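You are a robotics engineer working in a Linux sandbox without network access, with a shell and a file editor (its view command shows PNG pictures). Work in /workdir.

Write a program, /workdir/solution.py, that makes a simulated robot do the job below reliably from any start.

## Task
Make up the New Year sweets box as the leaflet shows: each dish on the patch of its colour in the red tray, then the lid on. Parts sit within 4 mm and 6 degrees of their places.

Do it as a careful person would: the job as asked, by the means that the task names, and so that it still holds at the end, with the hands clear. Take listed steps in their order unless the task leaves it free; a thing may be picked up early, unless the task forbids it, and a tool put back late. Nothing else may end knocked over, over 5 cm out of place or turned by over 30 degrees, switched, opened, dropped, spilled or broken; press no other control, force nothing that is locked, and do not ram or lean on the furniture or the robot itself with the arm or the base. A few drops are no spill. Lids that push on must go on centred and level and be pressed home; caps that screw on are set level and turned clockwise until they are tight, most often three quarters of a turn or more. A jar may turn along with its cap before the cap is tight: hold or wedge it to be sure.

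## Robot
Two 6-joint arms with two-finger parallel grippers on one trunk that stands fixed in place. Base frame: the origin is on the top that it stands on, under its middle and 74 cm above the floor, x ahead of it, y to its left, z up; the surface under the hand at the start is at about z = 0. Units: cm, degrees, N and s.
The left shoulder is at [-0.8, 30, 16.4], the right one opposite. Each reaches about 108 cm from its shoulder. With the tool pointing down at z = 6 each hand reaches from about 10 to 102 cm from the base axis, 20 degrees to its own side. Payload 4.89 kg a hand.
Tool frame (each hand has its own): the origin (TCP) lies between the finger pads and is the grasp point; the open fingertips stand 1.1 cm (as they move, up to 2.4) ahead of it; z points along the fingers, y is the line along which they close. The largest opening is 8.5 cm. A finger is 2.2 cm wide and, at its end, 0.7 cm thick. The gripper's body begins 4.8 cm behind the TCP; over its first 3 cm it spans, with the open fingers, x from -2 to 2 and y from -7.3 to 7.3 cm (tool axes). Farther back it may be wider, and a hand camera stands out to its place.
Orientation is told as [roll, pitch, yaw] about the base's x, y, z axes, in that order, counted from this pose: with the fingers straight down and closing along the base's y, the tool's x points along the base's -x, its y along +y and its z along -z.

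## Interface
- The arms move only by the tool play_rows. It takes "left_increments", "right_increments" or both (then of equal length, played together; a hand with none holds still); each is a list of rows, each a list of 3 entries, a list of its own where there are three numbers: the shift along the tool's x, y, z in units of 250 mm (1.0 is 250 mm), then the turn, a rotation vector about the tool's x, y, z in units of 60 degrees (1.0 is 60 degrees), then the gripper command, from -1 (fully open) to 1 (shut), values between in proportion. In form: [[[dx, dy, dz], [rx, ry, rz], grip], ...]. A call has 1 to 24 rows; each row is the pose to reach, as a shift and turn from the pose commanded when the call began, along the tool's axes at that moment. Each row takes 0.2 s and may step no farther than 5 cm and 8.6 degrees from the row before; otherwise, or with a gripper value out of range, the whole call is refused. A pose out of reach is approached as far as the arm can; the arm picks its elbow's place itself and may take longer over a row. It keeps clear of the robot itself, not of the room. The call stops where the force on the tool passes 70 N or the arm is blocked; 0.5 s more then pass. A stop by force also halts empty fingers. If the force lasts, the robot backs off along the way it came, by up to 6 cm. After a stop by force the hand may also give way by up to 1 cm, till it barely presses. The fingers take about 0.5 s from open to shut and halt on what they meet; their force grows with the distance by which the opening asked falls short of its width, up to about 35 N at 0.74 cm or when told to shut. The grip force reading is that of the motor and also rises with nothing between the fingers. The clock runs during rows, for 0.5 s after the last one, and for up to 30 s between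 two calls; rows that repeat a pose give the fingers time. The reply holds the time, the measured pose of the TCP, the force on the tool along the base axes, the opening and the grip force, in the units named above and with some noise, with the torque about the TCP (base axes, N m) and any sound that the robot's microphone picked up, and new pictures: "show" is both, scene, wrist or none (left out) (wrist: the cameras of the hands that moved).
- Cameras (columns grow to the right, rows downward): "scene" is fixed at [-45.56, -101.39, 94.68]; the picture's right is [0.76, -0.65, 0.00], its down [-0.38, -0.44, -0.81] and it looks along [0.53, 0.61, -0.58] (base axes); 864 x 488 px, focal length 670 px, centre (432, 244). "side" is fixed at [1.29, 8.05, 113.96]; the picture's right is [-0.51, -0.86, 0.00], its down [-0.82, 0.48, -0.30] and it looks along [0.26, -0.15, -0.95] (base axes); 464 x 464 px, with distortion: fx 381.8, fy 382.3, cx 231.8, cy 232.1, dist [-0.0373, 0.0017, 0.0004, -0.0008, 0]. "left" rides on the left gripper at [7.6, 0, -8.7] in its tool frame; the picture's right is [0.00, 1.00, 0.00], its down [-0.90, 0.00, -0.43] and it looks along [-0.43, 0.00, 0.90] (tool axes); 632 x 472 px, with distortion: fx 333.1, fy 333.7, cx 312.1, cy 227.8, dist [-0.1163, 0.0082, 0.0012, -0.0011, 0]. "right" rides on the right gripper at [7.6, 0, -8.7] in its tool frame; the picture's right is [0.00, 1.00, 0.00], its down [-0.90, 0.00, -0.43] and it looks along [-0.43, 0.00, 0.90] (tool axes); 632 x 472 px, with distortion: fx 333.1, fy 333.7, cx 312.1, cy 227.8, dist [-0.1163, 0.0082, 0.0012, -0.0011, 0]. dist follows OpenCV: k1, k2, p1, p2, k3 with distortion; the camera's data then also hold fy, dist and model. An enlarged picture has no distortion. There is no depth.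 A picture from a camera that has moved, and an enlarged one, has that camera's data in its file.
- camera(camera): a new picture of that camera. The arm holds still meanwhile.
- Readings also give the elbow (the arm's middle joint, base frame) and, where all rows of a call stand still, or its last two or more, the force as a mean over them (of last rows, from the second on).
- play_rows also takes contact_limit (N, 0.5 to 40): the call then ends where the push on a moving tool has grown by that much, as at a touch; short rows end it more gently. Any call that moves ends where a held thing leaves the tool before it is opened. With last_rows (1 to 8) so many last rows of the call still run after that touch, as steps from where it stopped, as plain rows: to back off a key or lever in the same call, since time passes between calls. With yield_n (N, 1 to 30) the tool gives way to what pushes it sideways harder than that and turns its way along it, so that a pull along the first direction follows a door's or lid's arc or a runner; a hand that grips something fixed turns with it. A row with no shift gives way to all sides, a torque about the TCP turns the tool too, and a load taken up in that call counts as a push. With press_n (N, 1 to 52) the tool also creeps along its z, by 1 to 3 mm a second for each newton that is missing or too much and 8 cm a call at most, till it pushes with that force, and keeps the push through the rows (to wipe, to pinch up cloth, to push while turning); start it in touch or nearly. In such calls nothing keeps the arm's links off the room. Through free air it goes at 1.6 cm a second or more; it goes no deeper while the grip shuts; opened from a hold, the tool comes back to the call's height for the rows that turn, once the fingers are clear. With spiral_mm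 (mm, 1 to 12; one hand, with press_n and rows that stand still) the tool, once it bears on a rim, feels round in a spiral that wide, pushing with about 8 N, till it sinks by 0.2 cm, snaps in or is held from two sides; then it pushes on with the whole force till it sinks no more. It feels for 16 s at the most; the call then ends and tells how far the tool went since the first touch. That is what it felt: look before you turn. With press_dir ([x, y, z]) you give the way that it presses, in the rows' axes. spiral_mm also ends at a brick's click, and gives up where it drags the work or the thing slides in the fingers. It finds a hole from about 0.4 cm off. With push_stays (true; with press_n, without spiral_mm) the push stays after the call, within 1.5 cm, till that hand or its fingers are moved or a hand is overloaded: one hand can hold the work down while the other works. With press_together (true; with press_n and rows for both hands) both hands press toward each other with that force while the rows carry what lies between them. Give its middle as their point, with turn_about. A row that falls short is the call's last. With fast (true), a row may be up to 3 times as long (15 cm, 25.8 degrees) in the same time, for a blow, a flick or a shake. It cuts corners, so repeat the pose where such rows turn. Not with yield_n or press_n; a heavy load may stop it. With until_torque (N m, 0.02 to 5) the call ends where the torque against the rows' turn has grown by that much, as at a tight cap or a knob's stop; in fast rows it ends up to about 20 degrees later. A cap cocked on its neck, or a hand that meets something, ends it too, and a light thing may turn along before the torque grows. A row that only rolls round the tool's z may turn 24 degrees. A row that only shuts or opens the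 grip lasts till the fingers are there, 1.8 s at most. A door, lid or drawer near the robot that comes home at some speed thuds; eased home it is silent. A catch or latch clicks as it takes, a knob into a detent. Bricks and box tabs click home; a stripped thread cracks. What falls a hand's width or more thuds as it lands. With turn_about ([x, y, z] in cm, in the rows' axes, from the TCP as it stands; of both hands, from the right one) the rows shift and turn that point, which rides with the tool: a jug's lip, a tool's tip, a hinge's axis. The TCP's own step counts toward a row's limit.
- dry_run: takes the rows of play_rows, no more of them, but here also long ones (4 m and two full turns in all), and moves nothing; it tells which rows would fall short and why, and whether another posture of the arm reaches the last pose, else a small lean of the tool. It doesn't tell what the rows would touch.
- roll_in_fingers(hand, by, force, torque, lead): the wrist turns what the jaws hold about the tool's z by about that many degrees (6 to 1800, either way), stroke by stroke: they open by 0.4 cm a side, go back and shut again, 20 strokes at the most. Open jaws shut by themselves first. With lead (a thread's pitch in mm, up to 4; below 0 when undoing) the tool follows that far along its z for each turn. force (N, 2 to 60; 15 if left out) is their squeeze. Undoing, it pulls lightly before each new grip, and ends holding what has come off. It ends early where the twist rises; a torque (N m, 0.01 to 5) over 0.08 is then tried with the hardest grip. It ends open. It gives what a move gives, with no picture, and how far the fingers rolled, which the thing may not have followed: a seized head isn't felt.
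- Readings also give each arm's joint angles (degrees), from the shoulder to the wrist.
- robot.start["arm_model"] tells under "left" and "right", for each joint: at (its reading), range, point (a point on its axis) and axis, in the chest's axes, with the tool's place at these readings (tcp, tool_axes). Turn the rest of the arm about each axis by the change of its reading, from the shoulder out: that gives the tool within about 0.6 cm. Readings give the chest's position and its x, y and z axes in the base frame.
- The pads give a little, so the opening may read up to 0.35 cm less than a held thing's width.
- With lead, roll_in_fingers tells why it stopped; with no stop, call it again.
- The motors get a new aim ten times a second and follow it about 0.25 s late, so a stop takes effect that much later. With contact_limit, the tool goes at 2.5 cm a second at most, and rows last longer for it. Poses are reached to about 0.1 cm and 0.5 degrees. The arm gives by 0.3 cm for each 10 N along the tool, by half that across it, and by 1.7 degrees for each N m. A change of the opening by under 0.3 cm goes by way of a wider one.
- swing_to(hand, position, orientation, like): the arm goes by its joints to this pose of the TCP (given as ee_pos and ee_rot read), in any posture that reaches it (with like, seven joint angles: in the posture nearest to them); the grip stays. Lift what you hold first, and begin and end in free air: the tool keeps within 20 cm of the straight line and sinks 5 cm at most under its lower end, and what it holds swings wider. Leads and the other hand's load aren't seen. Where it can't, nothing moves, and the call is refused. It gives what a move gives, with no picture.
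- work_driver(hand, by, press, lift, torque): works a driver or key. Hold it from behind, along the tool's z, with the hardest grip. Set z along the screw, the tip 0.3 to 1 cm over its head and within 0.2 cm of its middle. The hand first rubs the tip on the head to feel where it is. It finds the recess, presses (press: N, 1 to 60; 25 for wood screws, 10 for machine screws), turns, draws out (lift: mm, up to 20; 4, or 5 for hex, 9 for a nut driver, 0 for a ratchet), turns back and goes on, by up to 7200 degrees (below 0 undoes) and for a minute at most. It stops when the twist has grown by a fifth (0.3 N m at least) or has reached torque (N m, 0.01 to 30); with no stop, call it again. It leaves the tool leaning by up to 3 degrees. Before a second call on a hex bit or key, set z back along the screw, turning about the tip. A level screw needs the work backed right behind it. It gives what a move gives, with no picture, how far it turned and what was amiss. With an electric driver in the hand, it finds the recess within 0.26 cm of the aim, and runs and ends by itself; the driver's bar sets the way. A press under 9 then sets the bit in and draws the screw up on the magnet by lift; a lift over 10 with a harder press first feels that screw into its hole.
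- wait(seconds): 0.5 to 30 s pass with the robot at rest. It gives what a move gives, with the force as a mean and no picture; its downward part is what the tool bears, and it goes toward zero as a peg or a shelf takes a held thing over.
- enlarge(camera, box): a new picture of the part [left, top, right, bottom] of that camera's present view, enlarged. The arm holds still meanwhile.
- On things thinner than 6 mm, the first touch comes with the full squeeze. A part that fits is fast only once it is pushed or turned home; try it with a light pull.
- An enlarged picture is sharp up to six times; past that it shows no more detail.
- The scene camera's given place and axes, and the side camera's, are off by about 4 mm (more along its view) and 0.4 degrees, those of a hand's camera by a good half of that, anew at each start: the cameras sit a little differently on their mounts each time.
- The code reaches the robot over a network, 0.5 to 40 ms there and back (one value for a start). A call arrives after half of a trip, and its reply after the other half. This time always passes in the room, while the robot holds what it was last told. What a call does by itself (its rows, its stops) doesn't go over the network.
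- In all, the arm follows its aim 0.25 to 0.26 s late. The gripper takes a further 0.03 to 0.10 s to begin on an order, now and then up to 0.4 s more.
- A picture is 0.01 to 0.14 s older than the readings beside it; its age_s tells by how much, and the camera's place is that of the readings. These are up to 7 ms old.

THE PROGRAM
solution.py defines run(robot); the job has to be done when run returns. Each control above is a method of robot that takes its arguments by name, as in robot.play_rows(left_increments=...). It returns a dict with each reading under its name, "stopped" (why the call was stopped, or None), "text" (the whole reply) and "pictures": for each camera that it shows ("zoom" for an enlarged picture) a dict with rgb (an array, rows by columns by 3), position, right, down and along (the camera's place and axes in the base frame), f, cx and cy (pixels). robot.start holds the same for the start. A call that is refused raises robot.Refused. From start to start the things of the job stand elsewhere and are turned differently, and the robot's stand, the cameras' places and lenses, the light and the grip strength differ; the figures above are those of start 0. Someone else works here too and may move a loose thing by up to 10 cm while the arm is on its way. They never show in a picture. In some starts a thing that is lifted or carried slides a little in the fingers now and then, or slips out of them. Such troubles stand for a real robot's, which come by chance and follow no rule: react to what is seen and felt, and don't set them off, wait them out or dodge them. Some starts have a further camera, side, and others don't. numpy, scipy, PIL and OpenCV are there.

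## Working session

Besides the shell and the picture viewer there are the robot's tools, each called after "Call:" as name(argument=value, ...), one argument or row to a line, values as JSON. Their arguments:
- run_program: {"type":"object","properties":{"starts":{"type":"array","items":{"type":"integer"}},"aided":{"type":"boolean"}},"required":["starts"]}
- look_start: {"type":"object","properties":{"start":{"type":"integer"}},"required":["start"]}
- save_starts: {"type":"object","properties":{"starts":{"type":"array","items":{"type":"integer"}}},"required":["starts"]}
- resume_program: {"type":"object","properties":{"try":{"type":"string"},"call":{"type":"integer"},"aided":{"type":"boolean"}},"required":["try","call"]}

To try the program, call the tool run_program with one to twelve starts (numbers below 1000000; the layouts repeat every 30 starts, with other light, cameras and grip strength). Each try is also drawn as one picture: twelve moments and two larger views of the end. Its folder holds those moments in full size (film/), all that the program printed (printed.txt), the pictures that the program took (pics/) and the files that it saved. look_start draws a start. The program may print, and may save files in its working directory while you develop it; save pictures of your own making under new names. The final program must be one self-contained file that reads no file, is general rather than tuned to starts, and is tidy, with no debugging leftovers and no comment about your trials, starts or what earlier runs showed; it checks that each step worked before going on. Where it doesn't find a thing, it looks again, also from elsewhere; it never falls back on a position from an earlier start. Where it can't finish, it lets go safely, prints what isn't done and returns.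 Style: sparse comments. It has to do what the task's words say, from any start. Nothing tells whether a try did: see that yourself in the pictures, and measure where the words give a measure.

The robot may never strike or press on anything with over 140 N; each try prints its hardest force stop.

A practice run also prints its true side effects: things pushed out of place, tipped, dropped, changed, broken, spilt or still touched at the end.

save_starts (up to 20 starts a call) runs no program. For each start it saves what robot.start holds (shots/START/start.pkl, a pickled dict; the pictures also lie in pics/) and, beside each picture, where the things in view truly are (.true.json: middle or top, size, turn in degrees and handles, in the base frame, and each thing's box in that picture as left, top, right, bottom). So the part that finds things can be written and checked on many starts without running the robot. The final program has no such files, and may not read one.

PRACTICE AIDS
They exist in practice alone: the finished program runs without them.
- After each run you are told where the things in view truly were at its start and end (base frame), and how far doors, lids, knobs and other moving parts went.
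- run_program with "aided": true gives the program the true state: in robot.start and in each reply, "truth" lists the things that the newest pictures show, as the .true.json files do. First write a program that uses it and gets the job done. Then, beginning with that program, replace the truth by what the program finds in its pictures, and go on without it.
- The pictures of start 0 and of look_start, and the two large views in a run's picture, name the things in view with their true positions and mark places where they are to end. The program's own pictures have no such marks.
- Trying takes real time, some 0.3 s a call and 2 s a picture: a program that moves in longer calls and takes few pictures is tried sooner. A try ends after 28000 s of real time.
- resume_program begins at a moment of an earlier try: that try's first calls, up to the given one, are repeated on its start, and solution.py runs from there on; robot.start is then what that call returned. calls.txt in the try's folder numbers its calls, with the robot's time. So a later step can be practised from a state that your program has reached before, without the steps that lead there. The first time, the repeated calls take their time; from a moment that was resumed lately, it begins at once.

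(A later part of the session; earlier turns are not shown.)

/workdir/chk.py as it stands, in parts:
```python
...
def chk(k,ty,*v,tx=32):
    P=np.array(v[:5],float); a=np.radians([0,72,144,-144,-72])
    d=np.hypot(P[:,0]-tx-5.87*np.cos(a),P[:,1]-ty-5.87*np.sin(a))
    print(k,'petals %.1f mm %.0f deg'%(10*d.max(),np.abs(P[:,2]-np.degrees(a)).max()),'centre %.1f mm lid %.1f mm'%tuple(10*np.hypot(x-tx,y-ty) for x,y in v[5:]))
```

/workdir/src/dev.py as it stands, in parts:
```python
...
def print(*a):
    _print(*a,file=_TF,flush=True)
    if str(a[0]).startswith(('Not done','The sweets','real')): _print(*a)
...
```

Call:
run_program(
  starts=[164,169,172,173,174,176,178,179],
)

```text
start 164: the program ran to its end; ended at 426 s after 294 calls; force stops 0; side effects: none; picture: runs/051_start164/film.png
truly, at the start (base frame, cm): pink petal dish middle [19.0, -13.0, 1.9], turned -40.0 degrees; yellow petal dish middle [30.5, 37.2, 1.9], turned -22.0 degrees; green petal dish middle [42.8, 23.4, 1.9], turned -70.0 degrees; blue petal dish middle [20.6, -30.6, 1.9], turned 80.0 degrees; purple petal dish middle [7.7, 21.5, 1.9], turned 153.0 degrees; round centre dish middle [41.4, 38.9, 1.9], turned -28.0 degrees; gift tray lid middle [42.5, -19.0, 3.6], turned -90.0 degrees; leaflet middle [62.4, 7.0, 13.3], turned -90.0 degrees; round gift tray middle [32.0, 7.0, 1.1], turned -90.0 degrees
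truly, at the end (base frame, cm): pink petal dish middle [37.9, 7.0, 2.5], turned 0.0 degrees; yellow petal dish middle [33.8, 12.5, 2.5], turned 72.0 degrees; green petal dish middle [27.3, 10.5, 2.5], turned 144.0 degrees; blue petal dish middle [27.3, 3.5, 2.5], turned -144.0 degrees; purple petal dish middle [33.8, 1.4, 2.5], turned -72.0 degrees; round centre dish middle [32.0, 7.0, 2.5], turned -27.0 degrees; gift tray lid middle [32.1, 6.9, 4.2], turned -90.0 degrees
The sweets box is made up.

start 169: the program ran to its end; ended at 662 s after 470 calls; force stops 0; side effects: none; picture: runs/051_start169/film.png
truly, at the start (base frame, cm): pink petal dish middle [-0.4, -13.4, 1.9], turned 86.0 degrees; yellow petal dish middle [22.6, 45.2, 1.9], turned -139.0 degrees; green petal dish middle [40.2, 26.7, 1.9], turned -118.0 degrees; blue petal dish middle [15.0, -21.0, 1.9], turned 94.0 degrees; purple petal dish middle [2.4, 19.9, 1.9], turned -157.0 degrees; round centre dish middle [18.8, 27.6, 1.9], turned 132.0 degrees; gift tray lid middle [35.3, -23.6, 3.6], turned -88.0 degrees; leaflet middle [57.4, 7.0, 13.3], turned -90.0 degrees; round gift tray middle [27.0, 7.0, 1.1], turned -90.0 degrees
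truly, at the end (base frame, cm): pink petal dish middle [32.8, 6.9, 2.5], turned -1.0 degrees; yellow petal dish middle [28.9, 12.6, 2.5], turned 71.0 degrees; green petal dish middle [22.2, 10.4, 2.5], turned 143.0 degrees; blue petal dish middle [22.4, 3.6, 2.5], turned -145.0 degrees; purple petal dish middle [28.8, 1.4, 2.5], turned -71.0 degrees; round centre dish middle [27.0, 7.0, 2.5], turned 137.0 degrees; gift tray lid middle [27.2, 7.0, 4.2], turned -88.0 degrees
the yellow part has slipped from the fingers
the centre part has slipped from the fingers
The sweets box is made up.

start 172: the program ran to its end; ended at 405 s after 281 calls; force stops 0; side effects: none; picture: runs/051_start172/film.png
truly, at the start (base frame, cm): pink petal dish middle [21.8, -24.5, 1.9], turned 104.0 degrees; yellow petal dish middle [26.9, 43.1, 1.9], turned 34.0 degrees; green petal dish middle [33.9, 20.2, 1.9], turned 126.0 degrees; blue petal dish middle [23.6, -43.4, 1.9], turned 178.0 degrees; purple petal dish middle [38.0, 33.1, 1.9], turned -162.0 degrees; round centre dish middle [53.0, 43.1, 1.9], turned -42.0 degrees; gift tray lid middle [49.5, -36.1, 3.6], turned 101.0 degrees; leaflet middle [58.7, 9.3, 13.3], turned -89.0 degrees; round gift tray middle [32.0, 2.0, 1.1], turned -90.0 degrees
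truly, at the end (base frame, cm): pink petal dish middle [37.9, 2.1, 2.5], turned 0.0 degrees; yellow petal dish middle [33.9, 7.5, 2.5], turned 72.0 degrees; green petal dish middle [27.3, 5.4, 2.5], turned 145.0 degrees; blue petal dish middle [27.4, -1.5, 2.5], turned -144.0 degrees; purple petal dish middle [33.7, -3.6, 2.5], turned -72.0 degrees; round centre dish middle [32.0, 2.0, 2.5], turned -43.0 degrees; gift tray lid middle [32.1, 1.9, 4.2], turned 101.0 degrees
The sweets box is made up.

start 173: the program ran to its end; ended at 422 s after 310 calls; force stops 0; side effects: none; picture: runs/051_start173/film.png
truly, at the start (base frame, cm): pink petal dish middle [14.1, -13.4, 1.9], turned 95.0 degrees; yellow petal dish middle [28.5, 27.0, 1.9], turned 77.0 degrees; green petal dish middle [47.1, 27.9, 1.9], turned -86.0 degrees; blue petal dish middle [14.2, -27.5, 1.9], turned -122.0 degrees; purple petal dish middle [14.3, 13.8, 1.9], turned 177.0 degrees; round centre dish middle [57.7, 36.8, 1.9], turned -92.0 degrees; gift tray lid middle [41.8, -24.9, 3.6], turned -91.0 degrees; leaflet middle [62.4, 2.0, 13.3], turned -90.0 degrees; round gift tray middle [32.0, 2.0, 1.1], turned -90.0 degrees
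truly, at the end (base frame, cm): pink petal dish middle [37.9, 2.0, 2.5], turned 0.0 degrees; yellow petal dish middle [34.0, 7.5, 2.5], turned 71.0 degrees; green petal dish middle [27.4, 5.5, 2.5], turned 143.0 degrees; blue petal dish middle [27.3, -1.4, 2.5], turned -145.0 degrees; purple petal dish middle [33.8, -3.6, 2.5], turned -72.0 degrees; round centre dish middle [32.0, 1.9, 2.5], turned -93.0 degrees; gift tray lid middle [32.1, 1.9, 4.2], turned -95.0 degrees
the centre part has slipped from the fingers
The sweets box is made up.

start 174: the program ran to its end; ended at 492 s after 370 calls; force stops 0; side effects: none; picture: runs/051_start174/film.png
truly, at the start (base frame, cm): pink petal dish middle [10.9, -8.5, 1.9], turned 9.0 degrees; yellow petal dish middle [30.8, 36.3, 1.9], turned -9.0 degrees; green petal dish middle [32.4, 20.6, 1.9], turned -177.0 degrees; blue petal dish middle [11.3, -26.7, 1.9], turned -128.0 degrees; purple petal dish middle [11.8, 8.8, 1.9], turned -158.0 degrees; round centre dish middle [45.8, 29.0, 1.9], turned -46.0 degrees; gift tray lid middle [38.5, -26.8, 3.6], turned -93.0 degrees; leaflet middle [62.4, 2.0, 13.3], turned -90.0 degrees; round gift tray middle [32.0, 2.0, 1.1], turned -90.0 degrees
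truly, at the end (base frame, cm): pink petal dish middle [37.9, 2.2, 2.5], turned 0.0 degrees; yellow petal dish middle [33.8, 7.5, 2.5], turned 72.0 degrees; green petal dish middle [27.2, 5.4, 2.5], turned 145.0 degrees; blue petal dish middle [27.3, -1.5, 2.5], turned -144.0 degrees; purple petal dish middle [33.9, -3.5, 2.5], turned -72.0 degrees; round centre dish middle [32.0, 2.0, 2.5], turned -45.0 degrees; gift tray lid middle [32.1, 1.9, 4.2], turned -93.0 degrees
the purple part has slipped from the fingers
the purple part has slipped from the fingers
the green part has slipped from the fingers
The sweets box is made up.

start 176: the program ran to its end; ended at 429 s after 298 calls; force stops 0; side effects: none; picture: runs/051_start176/film.png
truly, at the start (base frame, cm): pink petal dish middle [31.7, -23.3, 1.9], turned 133.0 degrees; yellow petal dish middle [9.0, 25.0, 1.9], turned -24.0 degrees; green petal dish middle [34.2, 26.5, 1.9], turned 76.0 degrees; blue petal dish middle [22.1, -37.1, 1.9], turned 22.0 degrees; purple petal dish middle [20.0, 19.6, 1.9], turned 19.0 degrees; round centre dish middle [34.0, 15.3, 1.9], turned 172.0 degrees; gift tray lid middle [40.7, -43.0, 3.6], turned 167.0 degrees; leaflet middle [56.6, -4.3, 13.3], turned -88.0 degrees
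truly, at the end (base frame, cm): pink petal dish middle [32.9, -3.2, 2.5], turned -1.0 degrees; yellow petal dish middle [28.9, 2.5, 2.5], turned 72.0 degrees; green petal dish middle [22.3, 0.4, 2.5], turned 143.0 degrees; blue petal dish middle [22.2, -6.4, 2.5], turned -145.0 degrees; purple petal dish middle [28.8, -8.6, 2.5], turned -72.0 degrees; round centre dish middle [27.0, -3.0, 2.5], turned 171.0 degrees; gift tray lid middle [27.1, -3.1, 4.2], turned 167.0 degrees
The sweets box is made up.

start 178: the program ran to its end; ended at 428 s after 299 calls; force stops 0; side effects: none; picture: runs/051_start178/film.png
truly, at the start (base frame, cm): pink petal dish middle [21.8, -15.2, 1.9], turned -90.0 degrees; yellow petal dish middle [9.8, 15.5, 1.9], turned -10.0 degrees; green petal dish middle [31.8, 20.6, 1.9], turned 42.0 degrees; blue petal dish middle [18.2, -27.4, 1.9], turned 147.0 degrees; purple petal dish middle [27.3, 37.1, 1.9], turned 53.0 degrees; round centre dish middle [49.0, 36.0, 1.9], turned -145.0 degrees; gift tray lid middle [40.5, -36.8, 3.6], turned 94.0 degrees; leaflet middle [56.8, 7.4, 13.3], turned -86.0 degrees; round gift tray middle [32.0, 2.0, 1.1], turned -90.0 degrees
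truly, at the end (base frame, cm): pink petal dish middle [37.9, 2.0, 2.5], turned 0.0 degrees; yellow petal dish middle [33.8, 7.5, 2.5], turned 72.0 degrees; green petal dish middle [27.3, 5.5, 2.5], turned 144.0 degrees; blue petal dish middle [27.2, -1.5, 2.5], turned -144.0 degrees; purple petal dish middle [33.8, -3.6, 2.5], turned -72.0 degrees; round centre dish middle [32.0, 2.0, 2.5], turned -147.0 degrees; gift tray lid middle [32.0, 1.9, 4.2], turned 95.0 degrees
The sweets box is made up.

start 179: the program ran to its end; ended at 436 s after 315 calls; force stops 0; side effects: none; picture: runs/051_start179/film.png
truly, at the start (base frame, cm): pink petal dish middle [6.6, -15.0, 1.9], turned 112.0 degrees; yellow petal dish middle [23.6, 42.8, 1.9], turned 62.0 degrees; green petal dish middle [35.0, 27.5, 1.9], turned -166.0 degrees; blue petal dish middle [18.3, -29.4, 1.9], turned -160.0 degrees; purple petal dish middle [12.2, 17.7, 1.9], turned 95.0 degrees; round centre dish middle [36.7, 40.1, 1.9], turned -126.0 degrees; gift tray lid middle [49.5, -27.9, 3.6], turned 173.0 degrees; leaflet middle [54.6, 8.0, 13.3], turned -93.0 degrees; round gift tray middle [32.0, 2.0, 1.1], turned -90.0 degrees
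truly, at the end (base frame, cm): pink petal dish middle [37.9, 1.9, 2.5], turned 0.0 degrees; yellow petal dish middle [33.9, 7.6, 2.5], turned 72.0 degrees; green petal dish middle [27.4, 5.5, 2.5], turned 143.0 degrees; blue petal dish middle [27.3, -1.4, 2.5], turned -144.0 degrees; purple petal dish middle [33.7, -3.6, 2.5], turned -72.0 degrees; round centre dish middle [32.1, 2.0, 2.5], turned -123.0 degrees; gift tray lid middle [32.1, 2.0, 4.2], turned 173.0 degrees
the centre part has slipped from the fingers
The sweets box is made up.
```

```bash
cd /workdir && md5sum solution.py && wc -l solution.py && cat chk.py && ls
```

```text
40d76a52615028771f25b07f81e157e0  solution.py
1700 solution.py
"""end truth (x,y,turn of pink,yellow,green,blue,purple; x,y of centre, lid) against the places"""
import numpy as np
def chk(k,ty,*v,tx=32):
    P=np.array(v[:5],float); a=np.radians([0,72,144,-144,-72])
    d=np.hypot(P[:,0]-tx-5.87*np.cos(a),P[:,1]-ty-5.87*np.sin(a))
    print(k,'petals %.1f mm %.0f deg'%(10*d.max(),np.abs(P[:,2]-np.degrees(a)).max()),'centre %.1f mm lid %.1f mm'%tuple(10*np.hypot(x-tx,y-ty) for x,y in v[5:]))
__pycache__
base.py
base2.py
cases.py
cases2.py
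chk.py
dv.py
e1.py
e2.py
e3.py
e4.py
e5.py
edge1.png
ev.sh
evs.sh
f1.txt
f2.txt
fake.py
fuzz.py
kin.py
lay.py
lay2.py
m1.py
m2.py
m3.py
m4.py
m5.py
m6.py
miss1.png
mk.sh
mkstub.sh
mont.py
offline.py
offline2.py
pics
probe.sh
pv.py
runs
shots
solution.py
sq.py
src
src_old
src_old10
src_old11
src_old12
src_old2
src_old3
src_old4
src_old5
src_old6
src_old7
src_old8
src_old9
start0
stat1.py
surv0.pkl
surv1.pkl
surv2.pkl
surv3.pkl
surv4.pkl
surv5.pkl
t1.py
t10.py
t11.py
t12.py
t13.py
t14.py
t15.py
t16.py
t17.py
t18.py
t19.py
t2.py
t20.py
t21.py
t22.py
t23.py
t24.py
t25.py
t26.py
t27.py
t28.py
t29.py
t3.py
t30.py
t31.py
t32.py
t33.py
t34.py
t35.py
t36.py
t37.py
t38.py
t39.py
t4.py
t40.py
t41.py
t42.py
t43.py
t44.py
t45.py
t46.py
t47.py
t48.py
t49.py
t5.py
t50.py
t51.py
t6.py
t60.py
t61.py
t62.py
t63.py
t64.py
t65.py
t66.py
t67.py
t68.py
t69.py
t7.py
t8.py
t9.py
ut.py
vz.py
z1.txt
z2.txt
```

Call:
run_program(
  starts=[182,183,185,186,187,197],
)

```text
start 182: the program ran to its end; ended at 429 s after 300 calls; force stops 0; side effects: none; picture: runs/052_start182/film.png
truly, at the start (base frame, cm): pink petal dish middle [10.2, -13.2, 1.9], turned 135.0 degrees; yellow petal dish middle [20.0, 34.6, 1.9], turned -70.0 degrees; green petal dish middle [37.4, 30.1, 1.9], turned 74.0 degrees; blue petal dish middle [23.7, -27.9, 1.9], turned -95.0 degrees; purple petal dish middle [31.8, 20.8, 1.9], turned 98.0 degrees; round centre dish middle [7.6, 13.5, 1.9], turned 74.0 degrees; gift tray lid middle [40.9, -30.7, 3.6], turned -90.0 degrees; leaflet middle [62.4, -3.0, 13.3], turned -90.0 degrees; round gift tray middle [32.0, -3.0, 1.1], turned -90.0 degrees
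truly, at the end (base frame, cm): pink petal dish middle [37.9, -3.1, 2.5], turned -1.0 degrees; yellow petal dish middle [33.9, 2.5, 2.5], turned 72.0 degrees; green petal dish middle [27.3, 0.5, 2.5], turned 144.0 degrees; blue petal dish middle [27.3, -6.5, 2.5], turned -144.0 degrees; purple petal dish middle [33.8, -8.6, 2.5], turned -72.0 degrees; round centre dish middle [32.0, -3.0, 2.5], turned 72.0 degrees; gift tray lid middle [32.2, -3.1, 4.2], turned -91.0 degrees
The sweets box is made up.

start 183: the program ran to its end; ended at 391 s after 278 calls; force stops 0; side effects: none; picture: runs/052_start183/film.png
truly, at the start (base frame, cm): pink petal dish middle [26.8, -16.4, 1.9], turned -170.0 degrees; yellow petal dish middle [22.7, 32.5, 1.9], turned -99.0 degrees; green petal dish middle [41.7, 22.6, 1.9], turned 83.0 degrees; blue petal dish middle [19.4, -27.6, 1.9], turned -101.0 degrees; purple petal dish middle [24.3, 22.8, 1.9], turned -101.0 degrees; round centre dish middle [56.1, 30.9, 1.9], turned -161.0 degrees; gift tray lid middle [42.5, -24.0, 3.6], turned -90.0 degrees; leaflet middle [62.4, 2.0, 13.3], turned -90.0 degrees; round gift tray middle [32.0, 2.0, 1.1], turned -90.0 degrees
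truly, at the end (base frame, cm): pink petal dish middle [37.9, 2.1, 2.5], turned 0.0 degrees; yellow petal dish middle [33.9, 7.6, 2.5], turned 72.0 degrees; green petal dish middle [27.2, 5.4, 2.5], turned 145.0 degrees; blue petal dish middle [27.3, -1.5, 2.5], turned -144.0 degrees; purple petal dish middle [33.9, -3.5, 2.5], turned -72.0 degrees; round centre dish middle [31.9, 2.0, 2.5], turned -163.0 degrees; gift tray lid middle [32.1, 2.0, 4.2], turned -90.0 degrees
The sweets box is made up.

start 185: the program ran to its end; ended at 457 s after 330 calls; force stops 0; side effects: none; picture: runs/052_start185/film.png
truly, at the start (base frame, cm): pink petal dish middle [16.3, -16.5, 1.9], turned -130.0 degrees; yellow petal dish middle [21.1, 37.2, 1.9], turned 129.0 degrees; green petal dish middle [42.6, 20.6, 1.9], turned -30.0 degrees; blue petal dish middle [18.6, -28.8, 1.9], turned 55.0 degrees; purple petal dish middle [13.5, 10.6, 1.9], turned 34.0 degrees; round centre dish middle [39.7, 39.2, 1.9], turned -71.0 degrees; gift tray lid middle [40.7, -25.2, 3.6], turned -98.0 degrees; leaflet middle [62.4, 2.0, 13.3], turned -90.0 degrees; round gift tray middle [32.0, 2.0, 1.1], turned -90.0 degrees
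truly, at the end (base frame, cm): pink petal dish middle [37.9, 2.0, 2.5], turned -1.0 degrees; yellow petal dish middle [34.0, 7.6, 2.5], turned 72.0 degrees; green petal dish middle [27.4, 5.6, 2.5], turned 143.0 degrees; blue petal dish middle [27.2, -1.3, 2.5], turned -145.0 degrees; purple petal dish middle [33.7, -3.5, 2.5], turned -73.0 degrees; round centre dish middle [32.0, 2.1, 2.5], turned -70.0 degrees; gift tray lid middle [32.1, 2.0, 4.2], turned -99.0 degrees
The sweets box is made up.

start 186: the program ran to its end; ended at 442 s after 309 calls; force stops 0; side effects: none; picture: runs/052_start186/film.png
truly, at the start (base frame, cm): pink petal dish middle [11.2, 1.8, 1.9], turned -37.0 degrees; yellow petal dish middle [23.7, 49.1, 1.9], turned -156.0 degrees; green petal dish middle [36.2, 29.6, 1.9], turned -160.0 degrees; blue petal dish middle [24.0, -24.6, 1.9], turned 178.0 degrees; purple petal dish middle [18.0, 29.5, 1.9], turned -4.0 degrees; round centre dish middle [39.3, 54.5, 1.9], turned 47.0 degrees; gift tray lid middle [44.4, -18.5, 3.6], turned -86.0 degrees; leaflet middle [57.3, 18.1, 13.3], turned -87.0 degrees; round gift tray middle [32.0, 12.0, 1.1], turned -90.0 degrees
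truly, at the end (base frame, cm): pink petal dish middle [37.9, 12.1, 2.5], turned 0.0 degrees; yellow petal dish middle [33.8, 17.6, 2.5], turned 72.0 degrees; green petal dish middle [27.2, 15.5, 2.5], turned 145.0 degrees; blue petal dish middle [27.3, 8.5, 2.5], turned -144.0 degrees; purple petal dish middle [33.9, 6.4, 2.5], turned -72.0 degrees; round centre dish middle [32.0, 11.9, 2.5], turned 46.0 degrees; gift tray lid middle [32.1, 12.0, 4.2], turned -86.0 degrees
The sweets box is made up.

start 187: the program ran to its end; ended at 641 s after 451 calls; force stops 0; side effects: none; picture: runs/052_start187/film.png
truly, at the start (base frame, cm): pink petal dish middle [22.0, -18.8, 1.9], turned -78.0 degrees; yellow petal dish middle [23.1, 27.4, 1.9], turned -23.0 degrees; green petal dish middle [40.3, 27.0, 1.9], turned 20.0 degrees; blue petal dish middle [23.6, -33.3, 1.9], turned 103.0 degrees; purple petal dish middle [21.2, 47.2, 1.9], turned 71.0 degrees; round centre dish middle [50.9, 34.0, 1.9], turned 65.0 degrees; gift tray lid middle [50.5, -33.6, 3.6], turned -61.0 degrees; leaflet middle [60.1, 6.2, 13.3], turned -91.0 degrees; round gift tray middle [32.0, 2.0, 1.1], turned -90.0 degrees
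truly, at the end (base frame, cm): pink petal dish middle [37.9, 2.0, 2.5], turned -1.0 degrees; yellow petal dish middle [33.8, 7.6, 2.5], turned 72.0 degrees; green petal dish middle [27.3, 5.4, 2.5], turned 144.0 degrees; blue petal dish middle [27.3, -1.5, 2.5], turned -144.0 degrees; purple petal dish middle [33.8, -3.6, 2.5], turned -72.0 degrees; round centre dish middle [32.0, 2.0, 2.5], turned 64.0 degrees; gift tray lid middle [32.0, 1.9, 4.2], turned -61.0 degrees
the blue part has slipped from the fingers
the blue part has slipped from the fingers
the centre part has slipped from the fingers
The sweets box is made up.

start 197: the program ran to its end; ended at 412 s after 292 calls; force stops 0; side effects: none; picture: runs/052_start197/film.png
truly, at the start (base frame, cm): pink petal dish middle [16.9, -8.0, 1.9], turned -93.0 degrees; yellow petal dish middle [24.6, 51.4, 1.9], turned 65.0 degrees; green petal dish middle [39.3, 31.0, 1.9], turned -142.0 degrees; blue petal dish middle [16.9, -21.9, 1.9], turned 144.0 degrees; purple petal dish middle [13.2, 9.3, 1.9], turned -9.0 degrees; round centre dish middle [26.5, 29.0, 1.9], turned 153.0 degrees; gift tray lid middle [47.3, -23.3, 3.6], turned 15.0 degrees; leaflet middle [58.5, 22.7, 13.3], turned -84.0 degrees; round gift tray middle [32.0, 12.0, 1.1], turned -90.0 degrees
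truly, at the end (base frame, cm): pink petal dish middle [37.9, 12.0, 2.5], turned 0.0 degrees; yellow petal dish middle [33.8, 17.6, 2.5], turned 72.0 degrees; green petal dish middle [27.2, 15.4, 2.5], turned 144.0 degrees; blue petal dish middle [27.3, 8.5, 2.5], turned -144.0 degrees; purple petal dish middle [33.8, 6.4, 2.5], turned -72.0 degrees; round centre dish middle [32.1, 12.0, 2.5], turned 152.0 degrees; gift tray lid middle [32.1, 12.0, 4.2], turned 16.0 degrees
The sweets box is made up.
```

```bash
cd /workdir && python3 -c "
from chk import chk
chk(182,-3,(37.9,-3.1,-1),(33.9,2.5,72),(27.3,.5,144),(27.3,-6.5,-144),(33.8,-8.6,-72),(32,-3),(32.2,-3.1))
chk(183,2,(37.9,2.1,0),(33.9,7.6,72),(27.2,5.4,145),(27.3,-1.5,-144),(33.9,-3.5,-72),(31.9,2),(32.1,2))
chk(185,2,(37.9,2,-1),(34,7.6,72),(27.4,5.6,143),(27.2,-1.3,-145),(33.7,-3.5,-73),(32,2.1),(32.1,2))
chk(186,12,(37.9,12.1,0),(33.8,17.6,72),(27.2,15.5,145),(27.3,8.5,-144),(33.9,6.4,-72),(32,11.9),(32.1,12))
chk(187,2,(37.9,2,-1),(33.8,7.6,72),(27.3,5.4,144),(27.3,-1.5,-144),(33.8,-3.6,-72),(32,2),(32,1.9))
chk(197,12,(37.9,12,0),(33.8,17.6,72),(27.2,15.4,144),(27.3,8.5,-144),(33.8,6.4,-72),(32.1,12),(32.1,12))
"; ls runs | tail -16; ls runs/051_start164
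```

```text
182 petals 1.2 mm 1 deg centre 0.0 mm lid 2.2 mm
183 petals 1.2 mm 1 deg centre 1.0 mm lid 1.0 mm
185 petals 2.1 mm 1 deg centre 1.0 mm lid 1.0 mm
186 petals 1.0 mm 1 deg centre 1.0 mm lid 1.0 mm
187 petals 0.7 mm 1 deg centre 0.0 mm lid 1.0 mm
197 petals 0.7 mm 0 deg centre 1.0 mm lid 1.0 mm
049_start190
050_start167
051_start164
051_start169
051_start172
051_start173
051_start174
051_start176
051_start178
051_start179
052_start182
052_start183
052_start185
052_start186
052_start187
052_start197
calls.txt
film
film.png
pics
printed.txt
solution.py
```

View /workdir/runs/052_start187/film.png

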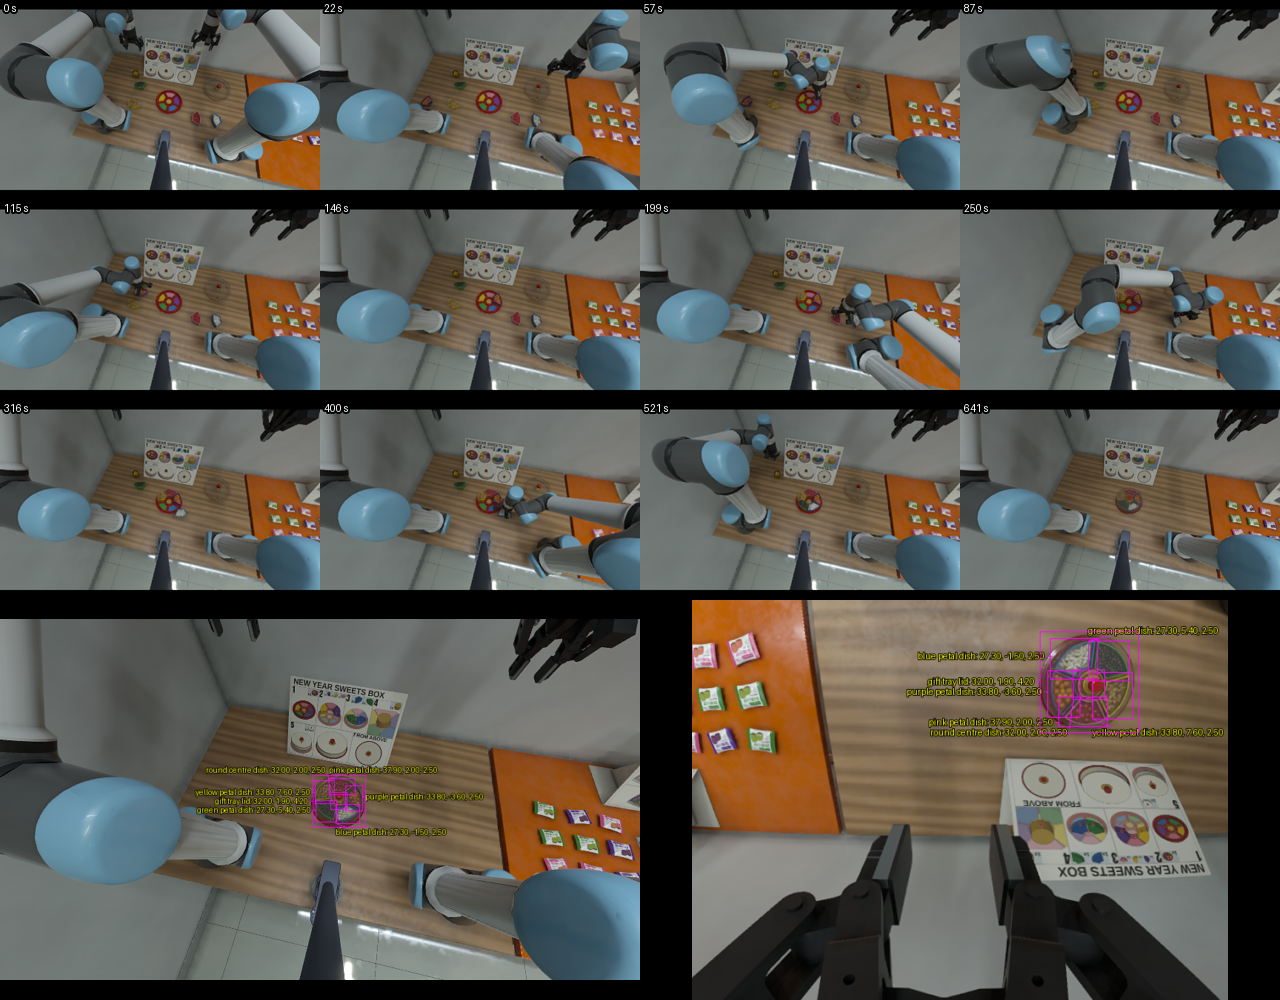

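```bash
cd /workdir && md5sum solution.py runs/05[12]_*/solution.py | awk '{print $1}' | sort | uniq -c; grep -c "slipped" runs/05[12]_*/printed.txt; cat runs/05[12]_*/printed.txt | sort | uniq -c; grep -n -E "\bopen\(|np\.load|pickle|imread|imwrite|truth" solution.py; python3 -c "import solution; print('ok', solution.run)"
```

```text
     15 40d76a52615028771f25b07f81e157e0
runs/051_start164/printed.txt:0
runs/051_start169/printed.txt:2
runs/051_start172/printed.txt:0
runs/051_start173/printed.txt:1
runs/051_start174/printed.txt:3
runs/051_start176/printed.txt:0
runs/051_start178/printed.txt:0
runs/051_start179/printed.txt:1
runs/052_start182/printed.txt:0
runs/052_start183/printed.txt:0
runs/052_start185/printed.txt:0
runs/052_start186/printed.txt:0
runs/052_start187/printed.txt:3
runs/052_start197/printed.txt:0
     14 The sweets box is made up.
      2 the blue part has slipped from the fingers
      4 the centre part has slipped from the fingers
      1 the green part has slipped from the fingers
      2 the purple part has slipped from the fingers
      1 the yellow part has slipped from the fingers
ok <function run at 0x7f130846b920>
```

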